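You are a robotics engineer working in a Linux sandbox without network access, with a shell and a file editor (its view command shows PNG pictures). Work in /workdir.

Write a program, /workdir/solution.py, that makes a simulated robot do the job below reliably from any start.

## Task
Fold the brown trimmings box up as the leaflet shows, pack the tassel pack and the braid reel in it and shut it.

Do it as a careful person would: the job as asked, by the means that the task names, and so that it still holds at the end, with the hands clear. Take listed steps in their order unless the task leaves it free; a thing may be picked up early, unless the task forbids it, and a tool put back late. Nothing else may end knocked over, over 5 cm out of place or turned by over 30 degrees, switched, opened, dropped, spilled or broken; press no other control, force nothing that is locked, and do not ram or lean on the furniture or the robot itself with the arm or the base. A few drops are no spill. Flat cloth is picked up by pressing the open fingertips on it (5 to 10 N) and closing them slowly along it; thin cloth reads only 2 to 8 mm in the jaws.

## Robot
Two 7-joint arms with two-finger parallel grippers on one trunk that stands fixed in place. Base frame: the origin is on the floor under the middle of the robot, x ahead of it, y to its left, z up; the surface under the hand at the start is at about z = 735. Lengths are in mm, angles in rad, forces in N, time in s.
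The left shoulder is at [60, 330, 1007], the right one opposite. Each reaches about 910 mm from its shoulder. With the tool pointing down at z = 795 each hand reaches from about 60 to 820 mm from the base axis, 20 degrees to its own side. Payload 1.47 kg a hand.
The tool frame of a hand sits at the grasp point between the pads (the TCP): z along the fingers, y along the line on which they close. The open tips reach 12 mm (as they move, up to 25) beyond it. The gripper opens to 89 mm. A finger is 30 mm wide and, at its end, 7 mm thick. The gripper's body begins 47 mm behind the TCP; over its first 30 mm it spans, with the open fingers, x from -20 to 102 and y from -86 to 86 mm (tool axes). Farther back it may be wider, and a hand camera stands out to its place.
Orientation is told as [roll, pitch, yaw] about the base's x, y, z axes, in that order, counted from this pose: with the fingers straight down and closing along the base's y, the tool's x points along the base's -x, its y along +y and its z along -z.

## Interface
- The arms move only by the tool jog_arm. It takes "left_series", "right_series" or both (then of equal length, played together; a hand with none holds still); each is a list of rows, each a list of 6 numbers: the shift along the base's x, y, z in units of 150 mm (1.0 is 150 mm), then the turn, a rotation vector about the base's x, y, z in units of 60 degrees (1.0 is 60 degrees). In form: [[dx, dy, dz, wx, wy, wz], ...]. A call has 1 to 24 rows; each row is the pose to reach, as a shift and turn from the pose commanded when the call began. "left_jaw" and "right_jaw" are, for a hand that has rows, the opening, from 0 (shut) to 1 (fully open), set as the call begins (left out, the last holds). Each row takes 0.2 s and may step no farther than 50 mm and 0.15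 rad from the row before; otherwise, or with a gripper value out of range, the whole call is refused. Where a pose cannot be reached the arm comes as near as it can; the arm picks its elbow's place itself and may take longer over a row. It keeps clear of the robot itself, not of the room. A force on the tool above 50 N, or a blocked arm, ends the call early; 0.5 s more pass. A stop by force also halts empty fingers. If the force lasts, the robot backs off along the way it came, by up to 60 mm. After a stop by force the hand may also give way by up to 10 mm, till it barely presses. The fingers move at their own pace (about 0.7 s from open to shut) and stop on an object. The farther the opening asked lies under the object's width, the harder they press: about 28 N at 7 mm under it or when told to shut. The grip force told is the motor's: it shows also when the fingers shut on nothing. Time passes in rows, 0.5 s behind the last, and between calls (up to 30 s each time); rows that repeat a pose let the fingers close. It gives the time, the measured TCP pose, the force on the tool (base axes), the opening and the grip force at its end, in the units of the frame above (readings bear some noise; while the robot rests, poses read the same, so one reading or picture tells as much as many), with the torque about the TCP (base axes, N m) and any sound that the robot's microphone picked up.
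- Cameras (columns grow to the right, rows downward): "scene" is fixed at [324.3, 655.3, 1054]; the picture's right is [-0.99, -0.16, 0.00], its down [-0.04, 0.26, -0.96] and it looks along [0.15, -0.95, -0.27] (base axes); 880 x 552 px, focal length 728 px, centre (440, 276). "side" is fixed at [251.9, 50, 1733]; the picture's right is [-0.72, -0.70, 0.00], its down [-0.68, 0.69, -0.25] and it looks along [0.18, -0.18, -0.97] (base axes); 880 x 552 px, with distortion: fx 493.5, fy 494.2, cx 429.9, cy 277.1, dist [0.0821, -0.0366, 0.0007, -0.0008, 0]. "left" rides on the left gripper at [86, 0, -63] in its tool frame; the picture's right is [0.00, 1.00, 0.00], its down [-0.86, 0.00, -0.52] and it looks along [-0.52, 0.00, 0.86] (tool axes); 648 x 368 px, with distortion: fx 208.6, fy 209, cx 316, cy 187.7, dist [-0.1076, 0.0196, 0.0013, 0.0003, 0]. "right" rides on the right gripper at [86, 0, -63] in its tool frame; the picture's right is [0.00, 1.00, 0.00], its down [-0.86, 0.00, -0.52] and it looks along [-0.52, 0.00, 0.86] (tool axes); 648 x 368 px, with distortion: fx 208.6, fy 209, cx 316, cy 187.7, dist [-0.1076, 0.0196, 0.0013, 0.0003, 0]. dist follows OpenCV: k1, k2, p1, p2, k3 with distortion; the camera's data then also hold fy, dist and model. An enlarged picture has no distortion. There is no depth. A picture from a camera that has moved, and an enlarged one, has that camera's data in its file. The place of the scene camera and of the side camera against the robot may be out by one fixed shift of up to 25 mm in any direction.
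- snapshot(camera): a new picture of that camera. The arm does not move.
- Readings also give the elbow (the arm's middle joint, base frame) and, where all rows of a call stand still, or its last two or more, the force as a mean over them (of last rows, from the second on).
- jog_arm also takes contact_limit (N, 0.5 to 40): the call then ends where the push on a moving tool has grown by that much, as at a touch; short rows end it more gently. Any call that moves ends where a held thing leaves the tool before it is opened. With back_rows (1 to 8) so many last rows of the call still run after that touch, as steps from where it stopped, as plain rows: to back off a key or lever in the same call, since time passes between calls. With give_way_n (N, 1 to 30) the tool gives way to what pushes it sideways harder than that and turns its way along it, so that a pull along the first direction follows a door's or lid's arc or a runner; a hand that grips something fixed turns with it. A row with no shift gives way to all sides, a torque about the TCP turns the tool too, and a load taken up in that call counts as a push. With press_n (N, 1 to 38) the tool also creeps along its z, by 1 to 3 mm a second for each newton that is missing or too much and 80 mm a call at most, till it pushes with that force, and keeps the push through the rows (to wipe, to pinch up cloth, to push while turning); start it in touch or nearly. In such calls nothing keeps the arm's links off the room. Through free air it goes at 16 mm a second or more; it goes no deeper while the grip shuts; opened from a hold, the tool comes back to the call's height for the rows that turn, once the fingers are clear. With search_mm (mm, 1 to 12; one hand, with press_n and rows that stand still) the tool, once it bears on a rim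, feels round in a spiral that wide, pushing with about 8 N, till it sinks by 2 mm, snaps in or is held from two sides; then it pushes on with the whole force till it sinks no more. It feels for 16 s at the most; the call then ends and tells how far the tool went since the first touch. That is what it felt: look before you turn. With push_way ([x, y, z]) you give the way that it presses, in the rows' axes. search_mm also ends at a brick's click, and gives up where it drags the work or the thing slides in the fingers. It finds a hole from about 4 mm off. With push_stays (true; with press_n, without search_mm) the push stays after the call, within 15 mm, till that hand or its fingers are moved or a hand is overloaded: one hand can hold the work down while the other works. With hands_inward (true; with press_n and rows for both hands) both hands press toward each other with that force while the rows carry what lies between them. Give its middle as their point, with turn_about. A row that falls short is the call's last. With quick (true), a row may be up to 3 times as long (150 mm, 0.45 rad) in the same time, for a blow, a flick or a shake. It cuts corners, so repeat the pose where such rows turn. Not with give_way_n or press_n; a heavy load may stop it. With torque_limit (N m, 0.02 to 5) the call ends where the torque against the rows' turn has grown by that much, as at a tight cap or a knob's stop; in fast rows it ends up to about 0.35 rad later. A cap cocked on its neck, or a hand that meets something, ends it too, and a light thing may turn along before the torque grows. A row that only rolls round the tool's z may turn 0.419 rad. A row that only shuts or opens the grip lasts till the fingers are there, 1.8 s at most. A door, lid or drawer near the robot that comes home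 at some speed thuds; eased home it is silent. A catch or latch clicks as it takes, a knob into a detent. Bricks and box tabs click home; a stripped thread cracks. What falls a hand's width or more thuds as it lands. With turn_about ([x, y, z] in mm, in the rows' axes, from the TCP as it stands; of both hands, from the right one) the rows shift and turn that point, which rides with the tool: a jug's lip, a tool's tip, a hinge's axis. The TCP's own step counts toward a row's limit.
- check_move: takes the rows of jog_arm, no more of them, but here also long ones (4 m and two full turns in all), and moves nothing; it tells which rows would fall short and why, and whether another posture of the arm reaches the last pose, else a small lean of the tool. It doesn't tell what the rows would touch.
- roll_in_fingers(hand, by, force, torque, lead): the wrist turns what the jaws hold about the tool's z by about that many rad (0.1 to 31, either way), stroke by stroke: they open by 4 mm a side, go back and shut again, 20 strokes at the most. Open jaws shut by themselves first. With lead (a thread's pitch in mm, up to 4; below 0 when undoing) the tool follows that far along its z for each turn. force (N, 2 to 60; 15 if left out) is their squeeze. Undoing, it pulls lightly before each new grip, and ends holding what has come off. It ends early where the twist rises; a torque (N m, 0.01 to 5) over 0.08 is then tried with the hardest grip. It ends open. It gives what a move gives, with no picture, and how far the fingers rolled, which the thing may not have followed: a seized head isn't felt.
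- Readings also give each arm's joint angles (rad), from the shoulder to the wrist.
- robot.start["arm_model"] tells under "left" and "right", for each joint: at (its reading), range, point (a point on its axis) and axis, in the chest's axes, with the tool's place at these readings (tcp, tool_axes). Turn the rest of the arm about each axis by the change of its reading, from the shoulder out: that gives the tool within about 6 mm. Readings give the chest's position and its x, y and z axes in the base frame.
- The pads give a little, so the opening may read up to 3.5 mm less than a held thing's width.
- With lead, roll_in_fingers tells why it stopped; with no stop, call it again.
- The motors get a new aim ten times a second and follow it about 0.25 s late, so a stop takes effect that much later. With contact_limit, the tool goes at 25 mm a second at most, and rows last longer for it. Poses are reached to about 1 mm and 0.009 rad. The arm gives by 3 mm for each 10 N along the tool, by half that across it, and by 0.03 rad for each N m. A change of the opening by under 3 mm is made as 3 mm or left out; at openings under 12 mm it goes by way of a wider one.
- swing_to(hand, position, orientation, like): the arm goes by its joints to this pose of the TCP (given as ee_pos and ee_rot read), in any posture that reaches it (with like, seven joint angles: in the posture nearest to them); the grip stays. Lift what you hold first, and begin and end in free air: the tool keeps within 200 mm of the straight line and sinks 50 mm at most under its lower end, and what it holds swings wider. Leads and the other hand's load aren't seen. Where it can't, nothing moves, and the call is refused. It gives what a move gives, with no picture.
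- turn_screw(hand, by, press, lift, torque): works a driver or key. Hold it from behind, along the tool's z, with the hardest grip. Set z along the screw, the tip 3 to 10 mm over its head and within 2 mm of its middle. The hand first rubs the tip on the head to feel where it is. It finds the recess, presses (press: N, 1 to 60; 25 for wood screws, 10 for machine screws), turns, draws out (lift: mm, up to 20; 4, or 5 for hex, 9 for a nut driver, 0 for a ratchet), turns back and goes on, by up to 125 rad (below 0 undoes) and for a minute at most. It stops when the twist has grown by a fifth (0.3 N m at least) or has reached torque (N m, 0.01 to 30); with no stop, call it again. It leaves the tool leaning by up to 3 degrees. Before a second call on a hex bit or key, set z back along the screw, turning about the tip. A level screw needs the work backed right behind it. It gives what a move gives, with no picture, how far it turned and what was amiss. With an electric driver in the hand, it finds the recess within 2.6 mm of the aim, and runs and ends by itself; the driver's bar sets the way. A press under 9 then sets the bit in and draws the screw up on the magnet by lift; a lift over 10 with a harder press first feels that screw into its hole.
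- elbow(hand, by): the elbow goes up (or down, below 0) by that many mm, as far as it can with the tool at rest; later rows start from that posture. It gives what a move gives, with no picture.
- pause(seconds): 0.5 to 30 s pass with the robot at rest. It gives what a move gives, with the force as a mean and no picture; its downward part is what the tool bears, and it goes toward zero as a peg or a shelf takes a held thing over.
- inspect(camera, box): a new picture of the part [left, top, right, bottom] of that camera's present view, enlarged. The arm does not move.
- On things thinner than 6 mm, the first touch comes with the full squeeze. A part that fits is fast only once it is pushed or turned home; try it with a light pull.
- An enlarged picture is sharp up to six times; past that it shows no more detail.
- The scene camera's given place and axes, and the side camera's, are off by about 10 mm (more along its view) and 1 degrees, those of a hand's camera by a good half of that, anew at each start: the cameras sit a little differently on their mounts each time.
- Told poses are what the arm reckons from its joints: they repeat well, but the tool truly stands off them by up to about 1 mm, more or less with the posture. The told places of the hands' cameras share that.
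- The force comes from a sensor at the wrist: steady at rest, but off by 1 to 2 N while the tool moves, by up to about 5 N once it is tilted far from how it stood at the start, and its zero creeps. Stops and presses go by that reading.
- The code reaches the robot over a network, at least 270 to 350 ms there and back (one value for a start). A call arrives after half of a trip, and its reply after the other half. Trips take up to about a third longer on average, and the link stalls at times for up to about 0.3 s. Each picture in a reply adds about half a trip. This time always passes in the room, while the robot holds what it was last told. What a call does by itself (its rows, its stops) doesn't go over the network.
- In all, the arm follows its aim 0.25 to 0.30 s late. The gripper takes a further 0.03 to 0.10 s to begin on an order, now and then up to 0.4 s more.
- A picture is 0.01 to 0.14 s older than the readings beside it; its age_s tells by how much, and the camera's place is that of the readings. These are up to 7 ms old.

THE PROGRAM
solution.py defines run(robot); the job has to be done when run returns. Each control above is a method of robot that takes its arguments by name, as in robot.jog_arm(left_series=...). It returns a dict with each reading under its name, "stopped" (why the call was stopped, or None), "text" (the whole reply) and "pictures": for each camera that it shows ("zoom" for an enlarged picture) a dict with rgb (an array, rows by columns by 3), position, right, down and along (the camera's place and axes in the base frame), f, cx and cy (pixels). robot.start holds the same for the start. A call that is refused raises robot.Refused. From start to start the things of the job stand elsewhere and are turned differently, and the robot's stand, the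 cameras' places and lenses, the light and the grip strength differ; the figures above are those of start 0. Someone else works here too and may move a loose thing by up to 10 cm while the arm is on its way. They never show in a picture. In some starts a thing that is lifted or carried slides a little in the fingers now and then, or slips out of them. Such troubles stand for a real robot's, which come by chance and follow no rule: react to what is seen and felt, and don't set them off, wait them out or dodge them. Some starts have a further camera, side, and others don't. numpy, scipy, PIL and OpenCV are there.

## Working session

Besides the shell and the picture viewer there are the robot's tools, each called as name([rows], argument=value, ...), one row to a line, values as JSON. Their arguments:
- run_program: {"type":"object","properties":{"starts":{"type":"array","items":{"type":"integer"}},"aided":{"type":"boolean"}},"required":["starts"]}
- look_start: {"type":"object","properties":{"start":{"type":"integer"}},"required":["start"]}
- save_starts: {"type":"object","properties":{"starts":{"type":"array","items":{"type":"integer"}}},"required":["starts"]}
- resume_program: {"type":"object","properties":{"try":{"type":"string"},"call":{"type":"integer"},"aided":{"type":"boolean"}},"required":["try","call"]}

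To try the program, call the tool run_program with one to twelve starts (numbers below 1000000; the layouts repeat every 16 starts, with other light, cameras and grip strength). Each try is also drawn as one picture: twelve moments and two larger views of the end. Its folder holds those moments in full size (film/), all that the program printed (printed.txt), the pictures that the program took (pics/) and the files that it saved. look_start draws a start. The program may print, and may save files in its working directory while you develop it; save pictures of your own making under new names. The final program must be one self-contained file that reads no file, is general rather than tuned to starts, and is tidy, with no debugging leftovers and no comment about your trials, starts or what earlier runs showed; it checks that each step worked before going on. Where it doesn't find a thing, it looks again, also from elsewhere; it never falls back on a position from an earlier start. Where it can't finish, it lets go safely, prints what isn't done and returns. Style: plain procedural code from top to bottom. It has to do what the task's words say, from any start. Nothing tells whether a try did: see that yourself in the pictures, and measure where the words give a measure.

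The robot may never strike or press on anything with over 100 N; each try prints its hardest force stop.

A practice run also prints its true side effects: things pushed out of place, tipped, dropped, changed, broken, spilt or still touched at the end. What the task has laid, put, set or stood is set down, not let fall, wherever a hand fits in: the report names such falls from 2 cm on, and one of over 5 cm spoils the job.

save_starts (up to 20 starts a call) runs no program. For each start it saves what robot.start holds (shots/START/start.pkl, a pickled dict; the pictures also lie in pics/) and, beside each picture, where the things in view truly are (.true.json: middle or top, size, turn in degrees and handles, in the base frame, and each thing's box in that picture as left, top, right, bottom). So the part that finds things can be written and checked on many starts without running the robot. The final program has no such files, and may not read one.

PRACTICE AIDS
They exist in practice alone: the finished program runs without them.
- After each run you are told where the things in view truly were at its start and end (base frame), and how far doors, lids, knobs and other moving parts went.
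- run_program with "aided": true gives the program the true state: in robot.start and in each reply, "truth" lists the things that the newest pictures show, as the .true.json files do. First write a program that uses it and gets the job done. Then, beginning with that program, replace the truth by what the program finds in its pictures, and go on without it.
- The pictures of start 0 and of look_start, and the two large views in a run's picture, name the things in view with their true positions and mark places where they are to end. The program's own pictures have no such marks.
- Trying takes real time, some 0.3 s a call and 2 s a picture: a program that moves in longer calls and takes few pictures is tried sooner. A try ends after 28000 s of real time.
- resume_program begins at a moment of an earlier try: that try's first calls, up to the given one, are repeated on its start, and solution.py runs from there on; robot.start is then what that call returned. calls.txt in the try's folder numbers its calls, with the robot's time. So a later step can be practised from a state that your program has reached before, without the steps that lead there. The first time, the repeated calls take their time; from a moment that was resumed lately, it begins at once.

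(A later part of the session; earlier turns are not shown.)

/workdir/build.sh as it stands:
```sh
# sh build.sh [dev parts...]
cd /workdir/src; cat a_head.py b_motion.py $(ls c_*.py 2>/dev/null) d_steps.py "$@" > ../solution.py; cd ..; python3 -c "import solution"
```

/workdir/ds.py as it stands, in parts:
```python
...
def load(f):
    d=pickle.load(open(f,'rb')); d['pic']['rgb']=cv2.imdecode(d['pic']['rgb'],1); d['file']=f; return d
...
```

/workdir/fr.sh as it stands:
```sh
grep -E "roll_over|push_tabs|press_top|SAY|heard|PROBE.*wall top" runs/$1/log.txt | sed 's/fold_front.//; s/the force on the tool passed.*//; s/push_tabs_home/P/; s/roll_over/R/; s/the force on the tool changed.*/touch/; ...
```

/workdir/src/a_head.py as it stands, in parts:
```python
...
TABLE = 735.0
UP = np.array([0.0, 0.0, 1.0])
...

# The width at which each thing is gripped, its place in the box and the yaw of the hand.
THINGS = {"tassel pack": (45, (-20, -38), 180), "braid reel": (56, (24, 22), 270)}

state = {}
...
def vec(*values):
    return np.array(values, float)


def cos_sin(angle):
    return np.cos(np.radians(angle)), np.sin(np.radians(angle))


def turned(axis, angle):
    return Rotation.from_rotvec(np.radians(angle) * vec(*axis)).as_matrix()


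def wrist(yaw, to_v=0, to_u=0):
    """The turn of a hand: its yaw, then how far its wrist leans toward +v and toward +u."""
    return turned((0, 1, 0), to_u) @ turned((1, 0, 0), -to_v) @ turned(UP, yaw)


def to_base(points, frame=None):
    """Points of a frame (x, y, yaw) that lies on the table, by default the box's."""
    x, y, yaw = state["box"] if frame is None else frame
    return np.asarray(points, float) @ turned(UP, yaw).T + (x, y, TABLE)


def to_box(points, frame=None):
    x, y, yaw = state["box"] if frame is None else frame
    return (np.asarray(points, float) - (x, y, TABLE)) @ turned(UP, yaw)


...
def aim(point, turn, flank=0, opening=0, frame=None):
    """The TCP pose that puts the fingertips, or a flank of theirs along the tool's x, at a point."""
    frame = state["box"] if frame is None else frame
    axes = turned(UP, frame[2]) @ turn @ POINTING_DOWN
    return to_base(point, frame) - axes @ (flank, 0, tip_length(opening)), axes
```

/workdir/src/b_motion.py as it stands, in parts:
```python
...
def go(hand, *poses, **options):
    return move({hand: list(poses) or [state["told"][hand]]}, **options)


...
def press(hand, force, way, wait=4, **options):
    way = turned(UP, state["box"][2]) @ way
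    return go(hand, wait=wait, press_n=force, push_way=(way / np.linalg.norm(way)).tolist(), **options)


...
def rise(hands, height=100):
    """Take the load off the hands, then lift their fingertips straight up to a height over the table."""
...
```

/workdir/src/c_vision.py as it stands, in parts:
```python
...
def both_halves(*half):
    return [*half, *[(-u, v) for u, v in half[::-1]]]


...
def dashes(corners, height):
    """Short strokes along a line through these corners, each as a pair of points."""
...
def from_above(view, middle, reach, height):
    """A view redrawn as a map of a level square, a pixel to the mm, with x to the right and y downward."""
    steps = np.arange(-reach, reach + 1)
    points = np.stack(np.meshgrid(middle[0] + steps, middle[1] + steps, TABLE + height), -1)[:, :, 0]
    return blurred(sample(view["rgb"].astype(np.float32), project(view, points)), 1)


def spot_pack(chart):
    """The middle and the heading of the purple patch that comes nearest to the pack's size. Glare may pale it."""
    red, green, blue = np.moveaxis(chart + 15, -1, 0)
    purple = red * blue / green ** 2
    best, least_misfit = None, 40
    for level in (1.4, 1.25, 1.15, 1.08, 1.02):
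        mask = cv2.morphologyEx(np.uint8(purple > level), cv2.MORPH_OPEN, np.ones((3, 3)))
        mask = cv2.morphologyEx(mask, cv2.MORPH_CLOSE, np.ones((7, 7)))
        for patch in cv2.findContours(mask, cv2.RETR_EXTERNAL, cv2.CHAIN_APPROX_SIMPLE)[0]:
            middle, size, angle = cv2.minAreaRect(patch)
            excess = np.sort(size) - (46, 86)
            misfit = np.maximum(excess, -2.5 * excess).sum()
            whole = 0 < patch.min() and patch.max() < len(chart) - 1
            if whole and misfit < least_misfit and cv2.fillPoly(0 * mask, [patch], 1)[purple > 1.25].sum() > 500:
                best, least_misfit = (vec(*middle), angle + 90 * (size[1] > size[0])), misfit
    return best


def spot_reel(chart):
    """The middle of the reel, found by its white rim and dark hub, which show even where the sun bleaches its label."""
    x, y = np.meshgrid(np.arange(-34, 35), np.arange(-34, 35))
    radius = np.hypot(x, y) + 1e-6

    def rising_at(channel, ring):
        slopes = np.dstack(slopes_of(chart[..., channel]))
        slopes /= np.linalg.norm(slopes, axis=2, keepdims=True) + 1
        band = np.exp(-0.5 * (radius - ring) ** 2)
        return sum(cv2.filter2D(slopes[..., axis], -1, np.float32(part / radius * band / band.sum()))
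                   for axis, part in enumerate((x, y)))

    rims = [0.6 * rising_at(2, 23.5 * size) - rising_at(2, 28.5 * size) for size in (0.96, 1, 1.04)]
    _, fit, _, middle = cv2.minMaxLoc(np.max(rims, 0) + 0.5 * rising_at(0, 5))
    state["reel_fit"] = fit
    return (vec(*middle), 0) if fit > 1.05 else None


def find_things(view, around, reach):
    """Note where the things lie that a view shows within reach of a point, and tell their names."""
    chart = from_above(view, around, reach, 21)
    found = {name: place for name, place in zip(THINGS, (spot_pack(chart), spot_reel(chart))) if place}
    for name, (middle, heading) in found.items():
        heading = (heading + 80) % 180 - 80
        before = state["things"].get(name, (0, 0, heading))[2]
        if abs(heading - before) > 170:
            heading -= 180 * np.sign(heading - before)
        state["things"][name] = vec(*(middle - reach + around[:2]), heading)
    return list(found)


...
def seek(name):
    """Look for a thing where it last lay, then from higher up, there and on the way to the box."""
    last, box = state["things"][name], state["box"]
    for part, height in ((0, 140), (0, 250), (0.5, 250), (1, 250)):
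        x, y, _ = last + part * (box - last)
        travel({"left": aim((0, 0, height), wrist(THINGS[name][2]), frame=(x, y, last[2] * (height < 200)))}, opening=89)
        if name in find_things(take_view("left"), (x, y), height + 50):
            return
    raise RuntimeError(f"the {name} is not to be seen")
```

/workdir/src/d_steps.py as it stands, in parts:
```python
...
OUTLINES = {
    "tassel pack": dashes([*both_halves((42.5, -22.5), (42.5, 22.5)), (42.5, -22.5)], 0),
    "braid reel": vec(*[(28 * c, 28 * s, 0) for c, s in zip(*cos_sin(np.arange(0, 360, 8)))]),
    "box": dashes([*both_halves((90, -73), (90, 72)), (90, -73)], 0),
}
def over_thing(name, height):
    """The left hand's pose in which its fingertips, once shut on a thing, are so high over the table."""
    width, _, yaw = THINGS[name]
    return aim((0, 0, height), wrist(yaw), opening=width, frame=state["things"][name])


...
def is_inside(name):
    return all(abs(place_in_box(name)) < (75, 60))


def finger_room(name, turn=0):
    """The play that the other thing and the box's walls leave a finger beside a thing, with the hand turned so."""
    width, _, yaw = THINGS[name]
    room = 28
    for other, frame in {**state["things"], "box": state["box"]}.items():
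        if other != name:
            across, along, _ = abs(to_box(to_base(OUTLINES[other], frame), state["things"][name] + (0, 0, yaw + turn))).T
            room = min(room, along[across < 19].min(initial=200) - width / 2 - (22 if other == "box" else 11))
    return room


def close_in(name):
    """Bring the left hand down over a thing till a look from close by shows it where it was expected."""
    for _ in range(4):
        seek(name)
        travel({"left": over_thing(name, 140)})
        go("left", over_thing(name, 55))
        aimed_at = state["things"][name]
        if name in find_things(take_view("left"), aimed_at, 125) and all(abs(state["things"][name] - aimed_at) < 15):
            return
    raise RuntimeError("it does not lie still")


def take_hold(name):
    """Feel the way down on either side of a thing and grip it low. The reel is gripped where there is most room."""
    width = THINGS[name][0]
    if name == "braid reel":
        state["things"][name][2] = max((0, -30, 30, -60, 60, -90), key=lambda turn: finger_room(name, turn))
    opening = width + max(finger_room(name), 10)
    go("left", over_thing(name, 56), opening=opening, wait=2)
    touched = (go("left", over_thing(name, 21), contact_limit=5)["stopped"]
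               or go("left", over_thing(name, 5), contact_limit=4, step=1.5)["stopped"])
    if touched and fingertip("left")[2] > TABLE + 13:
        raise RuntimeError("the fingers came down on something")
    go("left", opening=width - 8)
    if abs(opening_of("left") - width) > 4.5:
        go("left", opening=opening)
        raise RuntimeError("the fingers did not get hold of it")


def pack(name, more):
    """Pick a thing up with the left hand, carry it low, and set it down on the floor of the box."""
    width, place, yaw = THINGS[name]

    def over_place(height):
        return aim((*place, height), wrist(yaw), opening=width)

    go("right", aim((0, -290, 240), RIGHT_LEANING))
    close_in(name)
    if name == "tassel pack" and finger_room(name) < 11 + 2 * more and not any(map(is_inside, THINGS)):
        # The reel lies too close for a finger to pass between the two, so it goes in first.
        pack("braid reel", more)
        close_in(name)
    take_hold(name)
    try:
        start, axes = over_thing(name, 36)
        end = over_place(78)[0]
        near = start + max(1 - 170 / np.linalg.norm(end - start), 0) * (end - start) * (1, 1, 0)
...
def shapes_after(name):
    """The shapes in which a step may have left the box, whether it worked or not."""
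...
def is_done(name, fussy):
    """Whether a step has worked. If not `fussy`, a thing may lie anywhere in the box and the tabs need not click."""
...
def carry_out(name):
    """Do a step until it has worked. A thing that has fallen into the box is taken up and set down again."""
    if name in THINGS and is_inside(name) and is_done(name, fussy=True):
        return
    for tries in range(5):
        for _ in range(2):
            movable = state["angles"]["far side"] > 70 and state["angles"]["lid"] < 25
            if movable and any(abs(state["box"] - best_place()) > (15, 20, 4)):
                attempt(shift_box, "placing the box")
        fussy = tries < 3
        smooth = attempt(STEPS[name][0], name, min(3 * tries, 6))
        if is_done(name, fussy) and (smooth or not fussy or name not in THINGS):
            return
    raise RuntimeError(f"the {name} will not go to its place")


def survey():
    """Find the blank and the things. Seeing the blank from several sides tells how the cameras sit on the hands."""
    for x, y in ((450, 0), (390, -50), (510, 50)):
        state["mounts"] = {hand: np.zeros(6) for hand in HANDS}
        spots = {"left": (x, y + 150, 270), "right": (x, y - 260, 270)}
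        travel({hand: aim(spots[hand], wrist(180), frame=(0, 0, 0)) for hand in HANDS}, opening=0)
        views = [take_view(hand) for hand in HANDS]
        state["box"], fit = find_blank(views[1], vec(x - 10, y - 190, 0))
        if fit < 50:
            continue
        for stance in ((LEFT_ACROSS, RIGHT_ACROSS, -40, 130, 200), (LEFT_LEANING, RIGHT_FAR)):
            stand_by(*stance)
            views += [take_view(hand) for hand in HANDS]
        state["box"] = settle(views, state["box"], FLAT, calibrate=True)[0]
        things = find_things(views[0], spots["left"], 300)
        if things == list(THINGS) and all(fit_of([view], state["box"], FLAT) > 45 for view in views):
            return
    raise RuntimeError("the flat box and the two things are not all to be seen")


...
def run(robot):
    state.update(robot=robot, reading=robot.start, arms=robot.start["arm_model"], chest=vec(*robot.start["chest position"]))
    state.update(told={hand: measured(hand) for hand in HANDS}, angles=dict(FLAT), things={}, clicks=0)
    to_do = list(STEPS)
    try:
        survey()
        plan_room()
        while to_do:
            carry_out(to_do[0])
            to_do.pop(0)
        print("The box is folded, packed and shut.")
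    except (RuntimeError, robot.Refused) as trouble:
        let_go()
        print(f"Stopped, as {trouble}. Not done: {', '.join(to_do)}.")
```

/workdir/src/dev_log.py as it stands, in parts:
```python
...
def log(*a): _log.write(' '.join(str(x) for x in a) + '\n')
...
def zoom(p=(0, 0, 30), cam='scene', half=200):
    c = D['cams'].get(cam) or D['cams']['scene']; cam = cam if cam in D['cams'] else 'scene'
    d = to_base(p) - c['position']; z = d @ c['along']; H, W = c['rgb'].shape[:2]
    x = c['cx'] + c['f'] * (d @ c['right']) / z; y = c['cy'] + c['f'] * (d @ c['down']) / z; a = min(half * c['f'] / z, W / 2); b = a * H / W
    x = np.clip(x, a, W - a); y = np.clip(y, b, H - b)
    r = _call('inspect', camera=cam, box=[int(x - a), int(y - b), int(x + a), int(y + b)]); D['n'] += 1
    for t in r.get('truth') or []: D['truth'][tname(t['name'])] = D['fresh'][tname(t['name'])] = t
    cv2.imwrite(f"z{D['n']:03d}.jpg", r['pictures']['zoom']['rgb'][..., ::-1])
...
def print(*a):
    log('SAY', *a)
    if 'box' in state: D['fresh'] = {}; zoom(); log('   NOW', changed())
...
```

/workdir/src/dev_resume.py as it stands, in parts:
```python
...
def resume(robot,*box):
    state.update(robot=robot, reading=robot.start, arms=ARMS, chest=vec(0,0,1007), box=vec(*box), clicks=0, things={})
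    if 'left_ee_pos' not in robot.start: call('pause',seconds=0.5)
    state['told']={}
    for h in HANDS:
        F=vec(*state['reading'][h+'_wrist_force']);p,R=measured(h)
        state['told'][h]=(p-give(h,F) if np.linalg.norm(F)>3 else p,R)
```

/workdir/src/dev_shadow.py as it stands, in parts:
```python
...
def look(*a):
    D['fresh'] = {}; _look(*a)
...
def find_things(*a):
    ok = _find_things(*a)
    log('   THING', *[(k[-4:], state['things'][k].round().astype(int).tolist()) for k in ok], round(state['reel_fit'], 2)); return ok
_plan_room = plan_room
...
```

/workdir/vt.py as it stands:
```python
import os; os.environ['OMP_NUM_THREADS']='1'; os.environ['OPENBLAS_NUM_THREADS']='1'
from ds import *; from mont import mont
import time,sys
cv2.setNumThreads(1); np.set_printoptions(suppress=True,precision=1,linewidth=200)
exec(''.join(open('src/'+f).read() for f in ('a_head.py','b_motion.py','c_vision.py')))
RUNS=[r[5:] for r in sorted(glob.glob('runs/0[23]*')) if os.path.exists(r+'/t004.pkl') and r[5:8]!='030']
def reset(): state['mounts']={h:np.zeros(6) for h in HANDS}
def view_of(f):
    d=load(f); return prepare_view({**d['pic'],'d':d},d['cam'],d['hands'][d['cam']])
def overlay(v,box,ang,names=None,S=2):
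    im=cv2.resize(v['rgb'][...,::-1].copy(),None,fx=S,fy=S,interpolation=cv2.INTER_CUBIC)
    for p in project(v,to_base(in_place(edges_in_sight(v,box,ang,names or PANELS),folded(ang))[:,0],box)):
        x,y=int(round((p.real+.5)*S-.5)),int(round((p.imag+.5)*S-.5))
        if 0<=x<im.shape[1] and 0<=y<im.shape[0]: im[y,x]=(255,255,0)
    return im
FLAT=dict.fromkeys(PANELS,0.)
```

View /workdir/v/a.png

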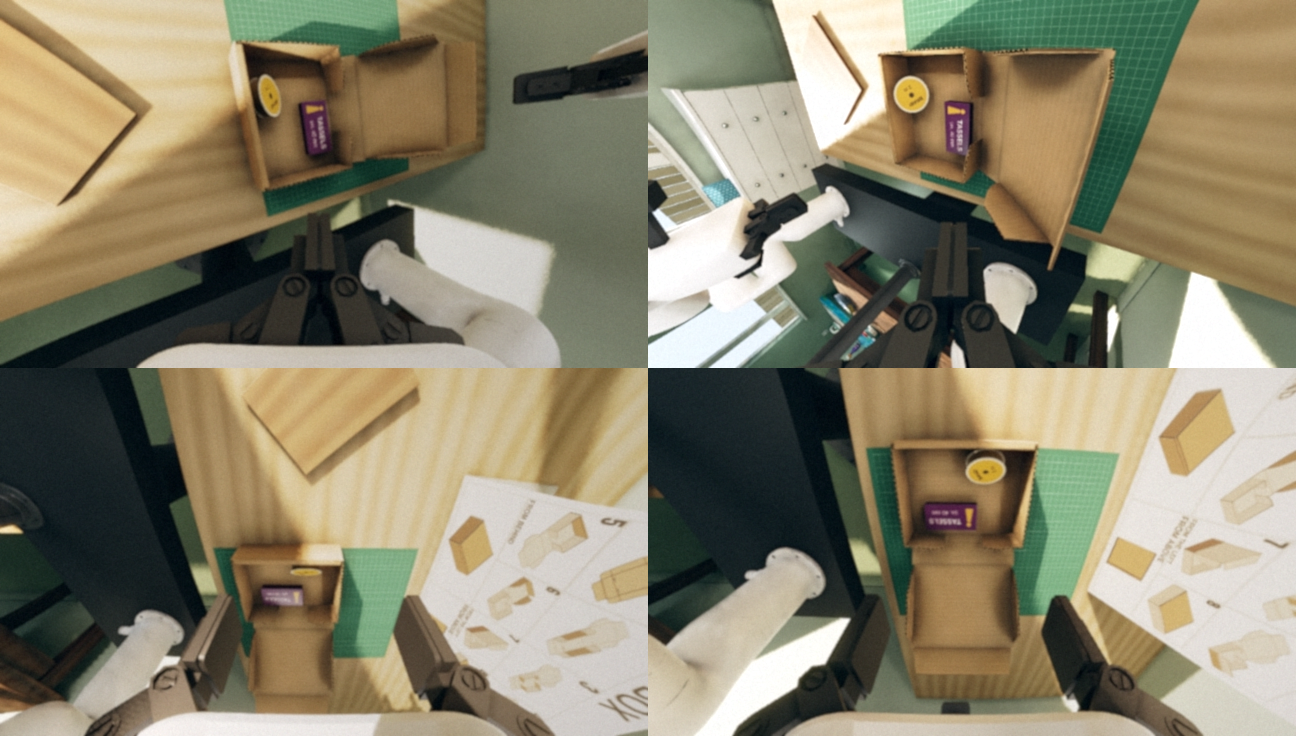

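```bash
cd /workdir && cp -r src /tmp/src_041 && python3 - <<'EOF'
s = open('src/a_head.py').read()
s = s.replace('its place in the box and the yaw of the hand.', 'its place in the box and the yaw of the hand there.')
s = s.replace('(45, (-20, -38), 180), "braid reel": (56, (24, 22), 270)', '(45, (-25, -38), 180), "braid reel": (56, (26, 18), 270)')
open('src/a_head.py', 'w').write(s)

s = open('src/c_vision.py').read()
s = s.replace('''    """The middle and the heading of the purple patch that comes nearest to the pack's size. Glare may pale it."""''',
 '''    """The purple patch that comes nearest to the pack's size: its middle, its heading and whether it lies flat."""''')
s = s.replace('best, least_misfit = None, 40', 'best, least_misfit = None, 110')
s = s.replace('(vec(*middle), angle + 90 * (size[1] > size[0])), misfit', '(vec(*middle), angle + 90 * (size[1] > size[0]), misfit < 25), misfit')
s = s.replace('''def spot_reel(chart):
    """The middle of the reel, found by its white rim and dark hub, which show even where the sun bleaches its label."""''', '''def spot_oval(chart):
    """The patch of the reel's size that comes nearest to an ellipse, for a reel that leans or lies upside down."""
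    best, least_misfit = None, 0.03
    for level in range(20, 250, 10):
        for patch in cv2.findContours(np.uint8(chart[..., 2] > level), cv2.RETR_LIST, cv2.CHAIN_APPROX_NONE)[0]:
            if 90 < len(patch) < 240:
                middle, size, angle = cv2.fitEllipse(patch)
                radii = np.linalg.norm((patch[:, 0] - middle) @ turned(UP, angle)[:2, :2] / np.maximum(size, 1), axis=1)
                if 42 < max(size) < 76 and min(size) > 18 and 2 * radii.std() < least_misfit:
                    best, least_misfit = (vec(*middle), 0, False), 2 * radii.std()
    state["oval_fit"] = least_misfit
    return best


def spot_reel(chart):
    """The same for the reel. Its white rim and dark hub show even where the sun bleaches its label."""''')
s = s.replace('return (vec(*middle), 0) if fit > 1.05 else None', 'return (vec(*middle), 0, True) if fit > 1.05 else spot_oval(chart)')
s = s.replace('for name, (middle, heading) in found.items():\n', 'for name, (middle, heading, flat) in found.items():\n')
s = s.replace('''around[:2]), heading)
    return list(found)''', '''around[:2]), heading)
        state["flat"][name] = flat
    return list(found)''')
s = s.replace('wrist(THINGS[name][2]), frame=', 'wrist(180), frame=')
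s = s.replace('for part, height in ((0, 140), (0, 250), (0.5, 250), (1, 250)):', 'for part, height in ((0, 140), (0, 250), (1, 250), (0.5, 250), (0.75, 200), (1.2, 250)):')
open('src/c_vision.py', 'w').write(s)

s = open('src/d_steps.py').read()
s = s.replace('things={}, clicks=0', 'things={}, flat={}, clicks=0')
s = s.replace('''    width, _, yaw = THINGS[name]
    return aim((0, 0, height), wrist(yaw), opening=width, frame=state["things"][name])''', '''    return aim((0, 0, height), wrist(180), opening=THINGS[name][0], frame=state["things"][name])''')
s = s.replace('''dashes([*both_halves((42.5, -22.5), (42.5, 22.5)), (42.5, -22.5)], 0),''', '''dashes([*both_halves((42.5, -22.5), (42.5, 22.5)), (42.5, -22.5)], 0)[:, 0],''')
s = s.replace('''(90, -73)], 0),''', '''(90, -73)], 0)[:, 0],''')
a = s.index('def finger_room'); b = s.index('def close_in')
s = s[:a] + '''def neighbours(name):
    """Points along the box's walls and round the other thing."""
    frames = {**state["things"], "box": state["box"]}
    return {other: to_base(OUTLINES[other], frame) for other, frame in frames.items() if other != name}


def finger_room(name, turn=0):
    """The play that a thing's neighbours leave a finger beside it, with the hand turned so."""
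    room = 28
    for other, points in neighbours(name).items():
        across, along, _ = abs(to_box(points, state["things"][name] + (0, 0, turn))).T
        room = min(room, along[across < 19].min(initial=200) - THINGS[name][0] / 2 - (22 if other == "box" else 11))
    return room


''' + s[b:]
a = s.index('            return\n    raise RuntimeError("it does not lie still")'); b = s.index('    opening = width + max(finger_room')
s = s[:a] + '''            if name == "braid reel":
                state["things"][name][2] = max((0, 30, 60, 90, 120, -30), key=lambda turn: finger_room(name, turn))
            return
    raise RuntimeError("it does not lie still")


def draw_clear(name):
    """Draw a thing that leans or is hemmed in away from its neighbours, with the fingertips on its top."""
    frame, points = state["things"][name], np.concatenate(list(neighbours(name).values()))
    ways = [vec(*cos_sin(angle), 0) for angle in range(0, 360, 15)]
    way = max(ways, key=lambda way: sum(np.hypot(*(points - frame - far * way).T[:2]).min() for far in (5, 15, 30)))
    go("left", aim((0, 0, 75), wrist(180), frame=frame))
    go("left", opening=0)
    go("left", aim((0, 0, 12), wrist(180), frame=frame), step=3, contact_limit=4)
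    press("left", 4, -UP)
    position, axes = state["told"]["left"]
    go("left", (position + 30 * way, axes), step=1.5, press_n=4)
    rise(["left"], 100)


def take_hold(name):
    """Feel the way down on either side of a thing and grip it low."""
    width = THINGS[name][0]
''' + s[b:]
a = s.index('    if name == "tassel pack" and finger_room'); b = s.index('    take_hold(name)\n')
s = s[:a] + '''    if finger_room(name) < 11 + more or not state["flat"][name]:
        draw_clear(name)
        close_in(name)
''' + s[b:]
s = s.replace('''    if name in THINGS and is_inside(name) and is_done(name, fussy=True):
        return
''', '')
open('src/d_steps.py', 'w').write(s)
s = open('src/dev_shadow.py').read()
s = s.replace(".tolist()) for k in ok]", ".tolist(), state['flat'][k]) for k in ok]")
open('src/dev_shadow.py', 'w').write(s)
EOF
sed -i 's/clicks=0, things={})/clicks=0, things={}, flat={})/' src/dev_resume.py
cat > t4.py <<'EOF'
from vt import *
M=pickle.load(open('mounts.pkl','rb')); n=0; hit=[]; miss=0; notflat=[]
for r in sorted(x[5:] for x in glob.glob('runs/0[3-9]*')):
    ts=sorted(glob.glob(f'runs/{r}/t[0-9]*.pkl'))
    if not ts: continue
    state['mounts']=pickle.load(open(ts[0],'rb')).get('mounts') or M.get(r)
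    if not state['mounts']: continue
    for k,f in enumerate(sorted(glob.glob(f'runs/{r}/p[0-9]*.pkl'))):
        d=pickle.load(open(f,'rb'))
        if d['cam']=='left' and (k==0 or d['who'][0] in('pick_up','pack','seek','close_in','is_done')):
            v=view_of(f); tcp=d['hands']['left'][0]; h=tcp[2]-TABLE-22; R=125 if h<80 else min(int(h+50),300); n+=1
            c=from_above(v,tcp,R,21); p,a,b=spot_pack(c),spot_reel(c),spot_oval(c)
            P=lambda x: None if not x else (x[0]-R+tcp[:2]).round()
            if p and not p[2]: notflat.append((f[5:-4],round(h),P(p).tolist()))
            if a and a[2]:
                if b and abs(a[0]-b[0]).max()<6: hit.append(state['oval_fit'])
                else: miss+=1
            elif b: print('oval only',f[5:],round(h),P(b),round(state['oval_fit'],3))
np.set_printoptions(precision=3); print(n,len(hit),miss,np.percentile(hit,(50,90,100))); print(len(notflat),notflat[:14])
EOF
time python3 t4.py
```

```text
oval only 041_start107/p313.pkl 253 [ 450. -128.] 0.015
249 183 29 [0.01  0.014 0.028]
1 [('040_start112/p289', 252, [482.0, -106.0])]
real	1m14.289s
user	1m7.826s
sys	0m1.325s
```

```bash
cd /workdir && python3 - <<'EOF'
import pickle
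t = pickle.load(open('runs/041_start107/t303.pkl','rb'))
box, ang, _ = t['est']
open('src/dev_x.py','w').write(f'''
def put(name, u, v, z, yaw):
    log('SAY ---- put', name, u, v, z, yaw)
    close_in(name); take_hold(name); w = THINGS[name][0]
    go('left', over_thing(name, 80), aim((u, v, 80), wrist(yaw), opening=w), aim((u, v, z), wrist(yaw), opening=w))
    go('left', opening=w + (25 if z > 30 else 6)); rise(['left'], 130); look(shapes_after(name)); tell()
def tell():
    zoom((0, 60, 30), half=170); log('SAY TRUE', [(k[-4:], to_box(D['truth'][k]['centre']).round().tolist(), D['truth'][k]['yaw']) for k in (*THINGS, 'trimmings board') if k in D['truth']])
def recover(*names):
    for name in names:
        try: carry_out(name)
        except RuntimeError as e: log('SAY FAIL', e); raise
    tell()
def run(robot):
    resume(robot, *{box.round(2).tolist()}); D['cams'] = robot.snapshot(camera='scene')['pictures']
    state.update(angles={ {k: round(float(v),1) for k, v in ang.items()} }, mounts={{h: vec(*m) for h, m in { {h: m.round(2).tolist() for h, m in t['mounts'].items()} }.items()}}, clicks=2, work_x=420, board_edge=45)
    state['things'] = {{'tassel pack': vec(396, -203, 0), 'braid reel': vec(514, 181, 0)}}
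    try:
        recover('braid reel')
        put('tassel pack', -25, 64, 70, 180); recover('tassel pack')
        put('tassel pack', -25, 86, 70, 185); recover('tassel pack')
        put('braid reel', 25, 88, 70, 270); recover('braid reel')
        put('tassel pack', 50, 295, 10, 180); put('braid reel', 50, 354, 10, 270); recover('tassel pack', 'braid reel')
    except Exception: log('EXC', traceback.format_exc()[-500:])
''')
EOF
sh build.sh dev_log.py dev_shadow.py dev_resume.py dev_x.py; sed -n '303,306p' runs/041_start107/calls.txt
```

```text
303 685.4 s snapshot
304 686.0 s snapshot
305 689.8 s jog_arm
306 693.7 s swing_to
```

resume_program(try="041_start107", call=305, aided=true)

```text
start 107: the program ran to its end; ended at 1477 s after 488 calls; force stops 0; side effects: tr braid was dropped, not set down; braid reel was let fall 6 cm into its place; picture: runs/042_start107/film.png
truly, at the start (base frame, mm): brown trimmings box middle [377.0, -192.0, 736.0], turned 167.0 degrees; tassel pack middle [440.0, 131.0, 752.0], turned 135.0 degrees; brown trimmings box inside top [376.0, -193.0, 738.0], turned 167.0 degrees; braid reel middle [514.0, 191.0, 752.0], turned 119.0 degrees; trimmings board middle [476.0, 159.0, 739.0], turned 129.0 degrees; brown trimmings box left side middle [493.0, -219.0, 736.0], turned to -0.0 degrees (shut 90.0, open 0.0); brown trimmings box front wall middle [400.0, -90.0, 736.0], turned to -0.0 degrees (shut 90.0, open 0.0); brown trimmings box left front ear middle [516.0, -119.0, 736.0], turned to -0.0 degrees (shut 90.0, open 0.0); brown trimmings box wall top middle [408.0, -60.0, 736.0], turned to -0.0 degrees (shut 90.0, open 0.0); brown trimmings box inner wall middle [414.0, -30.0, 736.0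], turned to -0.0 degrees (shut 90.0, open 0.0); brown trimmings box back wall middle [353.0, -293.0, 736.0], turned to -0.0 degrees (shut 90.0, open 0.0); brown trimmings box left back ear middle [469.0, -319.0, 736.0], turned to 0.0 degrees (shut 90.0, open 0.0); brown trimmings box right side middle [261.0, -164.0, 736.0], turned to -0.0 degrees (shut 90.0, open 0.0); brown trimmings box right front ear middle [284.0, -65.0, 736.0], turned to -0.0 degrees (shut 90.0, open 0.0); brown trimmings box right back ear middle [237.0, -264.0, 736.0], turned to 0.0 degrees (shut 90.0, open 0.0); brown trimmings box lid middle [330.0, -389.0, 736.0], turned to -0.0 degrees (shut 90.0, open 0.0)
truly, at the end (base frame, mm): brown trimmings box middle [416.0, -178.0, 736.0], turned -177.0 degrees; tassel pack middle [388.0, -219.0, 746.0], turned -177.0 degrees; brown trimmings box inside top [416.0, -180.0, 738.0], turned -177.0 degrees; braid reel middle [435.0, -33.0, 743.0], turned -116.0 degrees; brown trimmings box lid flap middle [428.0, -411.0, 882.0], turned to 46.4 degrees (shut 90.0, open 0.0); brown trimmings box wall top middle [412.0, -105.0, 792.0], turned to 84.1 degrees (shut 90.0, open 0.0); brown trimmings box front wall middle [412.0, -102.0, 764.0], turned to 89.5 degrees (shut 90.0, open 0.0); brown trimmings box left front ear middle [474.0, -102.0, 764.0], turned to 89.6 degrees (shut 90.0, open 0.0); brown trimmings box inner wall middle [412.0, -109.0, 765.0], turned to 95.2 degrees (shut 90.0, open 0.0); brown trimmings box right front ear middle [349.0, -108.0, 765.0], turned to 89.6 degrees (shut 90.0, open 0.0); brown trimmings box right lid wing middle [339.0, -349.0, 830.0], turned to 92.9 degrees (shut 90.0, open 0.0); brown trimmings box lid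 middle [425.0, -356.0, 812.0], turned to 10.5 degrees (shut 90.0, open 0.0); brown trimmings box left lid wing middle [510.0, -340.0, 830.0], turned to 93.2 degrees (shut 90.0, open 0.0); brown trimmings box left side middle [507.0, -174.0, 764.0], turned to 89.4 degrees (shut 90.0, open 0.0); brown trimmings box right side middle [324.0, -183.0, 764.0], turned to 88.9 degrees (shut 90.0, open 0.0); trimmings board middle [483.0, 156.0, 739.0], turned 129.0 degrees
truly, parts that move: brown trimmings box left side turns from 90 (shut) to 0 (open) degrees: -0 at the start, -0 to 150.4 on the way, 89.4 at the end; brown trimmings box front wall turns from 90 (shut) to 0 (open) degrees: -0 at the start, -0 to 90.5 on the way, 89.5 at the end; brown trimmings box left front ear turns from 90 (shut) to 0 (open) degrees: -0 at the start, -42.5 to 144.9 on the way, 89.6 at the end; brown trimmings box wall top turns from 90 (shut) to 0 (open) degrees: -0 at the start, -0 to 96.2 on the way, 84.1 at the end; brown trimmings box inner wall turns from 90 (shut) to 0 (open) degrees: -0 at the start, -0 to 108.6 on the way, 95.2 at the end; brown trimmings box back wall turns from 90 (shut) to 0 (open) degrees: -0 at the start, -0.1 to 79 on the way, 30.6 at the end; brown trimmings box left back ear turns from 90 (shut) to 0 (open) degrees: 0 at the start, -42.5 to 138 on the way, 84.3 at the end; brown trimmings box right side turns from 90 (shut) to 0 (open) degrees: -0 at the start, -0 to 146.9 on the way, 88.9 at the end
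```

```bash
cd /workdir && grep -E "SAY|draw_clear|EXC|Error|False" runs/$(ls runs | tail -1)/log.txt | sed 's/the force on the tool changed.*/touch/; s/pack.draw_clear//;s/\.0,/,/g' | grep -v ",7[0-9]\.[0-9]\] F\|,8[0-9]\.[0-9]\] F\|rise" | cut -c1-135 | head -60
```

```text
   THING ('pack', [403, -201, 0], np.True_) ('reel', [437, -126, 0], False) 0.72
[14] 718s : L[18.5,38.8,19.7] F[-1,0,0] stopped in row 22 (left hand): touch
[15] 720s draw_clear/press: L[18.6,38.6,19.6] F[-2,0,4] 
[16] 725s : L[43.4,24.5,19.7] F[-4,1,6] 
SAY braid reel: the fingers came down on something
[60] 810s : L[30.4,37.6,19.8] F[0,-1,0] stopped in row 21 (left hand): touch
[61] 812s draw_clear/press: L[30.3,37.6,19.7] F[-1,1,3] 
[62] 817s : L[50.9,16,19.6] F[-2,1,5] 
SAY braid reel: the fingers came down on something
[106] 902s : L[30.7,38.1,19.7] F[0,-1,0] stopped in row 22 (left hand): touch
[107] 904s draw_clear/press: L[30.7,38.1,19.7] F[-2,1,3] 
[108] 909s : L[51.8,17.2,19.6] F[-3,1,5] 
SAY braid reel: the fingers came down on something
[152] 992s : L[30.9,37.3,19.6] F[-1,-1,0] stopped in row 21 (left hand): touch
[153] 994s draw_clear/press: L[30.9,37.3,19.6] F[-2,1,3] 
[154] 998s : L[51.7,15.8,19.5] F[-3,2,5] 
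SAY braid reel: the fingers came down on something
SAY TRUE [('pack', [-24, -40, 11.0], -177.0), ('reel', [32, 34, 11.0], 121.0), ('oard', [80, 330, 4.0], 129.0)]
SAY ---- put tassel pack -25 64 70 180
SAY TRUE [('pack', [-29, 58, 34.0], -178.0), ('reel', [32, 34, 11.0], 121.0), ('oard', [81, 330, 4.0], 129.0)]
   THING ('pack', [377, -112, 6], np.False_) ('reel', [451, -143, 0], True) 1.82
   THING ('pack', [370, -127, 0], np.False_) ('reel', [450, -143, 0], True) 1.74
   THING ('pack', [379, -119, 3], np.False_) ('reel', [450, -142, 0], True) 1.79
   THING ('pack', [360, -125, 9], np.False_) ('reel', [450, -143, 0], True) 1.75
   THING ('pack', [380, -122, 0], np.False_) ('reel', [450, -143, 0], True) 1.77
   THING ('pack', [362, -122, 11], np.False_) ('reel', [450, -143, 0], True) 1.78
   THING ('pack', [380, -123, 1], np.False_) ('reel', [450, -142, 0], True) 1.78
   THING ('pack', [370, -120, 2], np.False_) ('reel', [450, -143, 0], True) 1.8
[216] 1088s : L[-45.4,59,56.9] F[-2,0,1] stopped in row 9 (left hand): touch
[217] 1090s draw_clear/press: L[-45.2,58.5,56.6] F[-2,-1,4] 
[218] 1095s : L[-46.4,28.9,55.4] F[0,-1,2] 
SAY tassel pack: the fingers came down on something
[245] 1134s : L[-25.9,24.9,32.3] F[-1,-1,0] stopped in row 18 (left hand): touch
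[246] 1136s draw_clear/press: L[-25.7,24.4,32.2] F[-2,1,5] 
[247] 1141s : L[-41.7,-0.1,27.9] F[0,-1,2] 
SAY TRUE [('pack', [-25, -39, 11.0], -177.0), ('reel', [33, 33, 11.0], 121.0), ('oard', [81, 329, 4.0], 129.0)]
SAY ---- put tassel pack -25 86 70 185
SAY TRUE [('pack', [-35, 121, 8.0], -171.0), ('reel', [32, 33, 11.0], 121.0), ('oard', [79, 329, 4.0], 129.0)]
[292] 1216s : L[-28.1,120.2,15.6] F[0,-1,0] stopped in row 22 (left hand): touch
[293] 1218s draw_clear/press: L[-27.8,120,15.5] F[-1,-1,4] 
[294] 1222s : L[-26.1,147.9,15.6] F[-1,-2,4] 
SAY TRUE [('pack', [-32, -40, 11.0], -177.0), ('reel', [32, 32, 11.0], 121.0), ('oard', [80, 330, 4.0], 129.0)]
SAY ---- put braid reel 25 88 70 270
SAY TRUE [('pack', [-32, -39, 11.0], -177.0), ('reel', [25, 144, 8.0], -116.0), ('oard', [82, 330, 4.0], 129.0)]
   THING ('pack', [390, -214, 4], np.True_) ('reel', [439, -32, 0], False) 0.72
   THING ('reel', [440, -31, 0], False) 0.73
   THING ('reel', [440, -32, 0], False) 0.72
   THING ('pack', [391, -215, 6], np.True_) ('reel', [440, -31, 0], False) 0.65
SAY braid reel: it does not lie still
   THING ('reel', [440, -32, 0], False) 0.73
   THING ('reel', [440, -32, 0], False) 0.7
   THING ('reel', [440, -32, 0], False) 0.68
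   THING ('reel', [440, -32, 0], False) 0.72
   THING ('reel', [440, -31, 0], False) 0.71
SAY braid reel: it does not lie still
   THING ('reel', [440, -32, 0], False) 0.8
   THING ('reel', [440, -32, 0], False) 0.72
   THING ('reel', [440, -32, 0], False) 0.69
   THING ('reel', [441, -31, 0], False) 0.67
   THING ('reel', [440, -32, 0], False) 0.66
```

```bash
cd /workdir && ls && wc -l src/* && cat build.sh
```

```text
build.sh
ds.py
e1.py
fr.sh
geo.pkl
geo.py
h1.py
k1.py
k2.py
last.sh
lib.py
lk.sh
log.txt
mk.sh
mont.py
mounts.pkl
pics
prim.py
rect.py
runs
shots
solution.py
src
start0
sum.sh
t1.py
t2.py
t3.pkl
t3.py
t4.py
t5.py
tail.py
top.py
tr.py
v
vt.py
   64 src/a_head.py
  199 src/b_motion.py
  366 src/c_vision.py
  567 src/d_steps.py
   69 src/dev_log.py
    8 src/dev_resume.py
   22 src/dev_shadow.py
   13 src/dev_truth.py
   24 src/dev_x.py
 1332 total
# sh build.sh [dev parts...]
cd /workdir/src; cat a_head.py b_motion.py $(ls c_*.py 2>/dev/null) d_steps.py "$@" > ../solution.py; cd ..; python3 -c "import solution"
```

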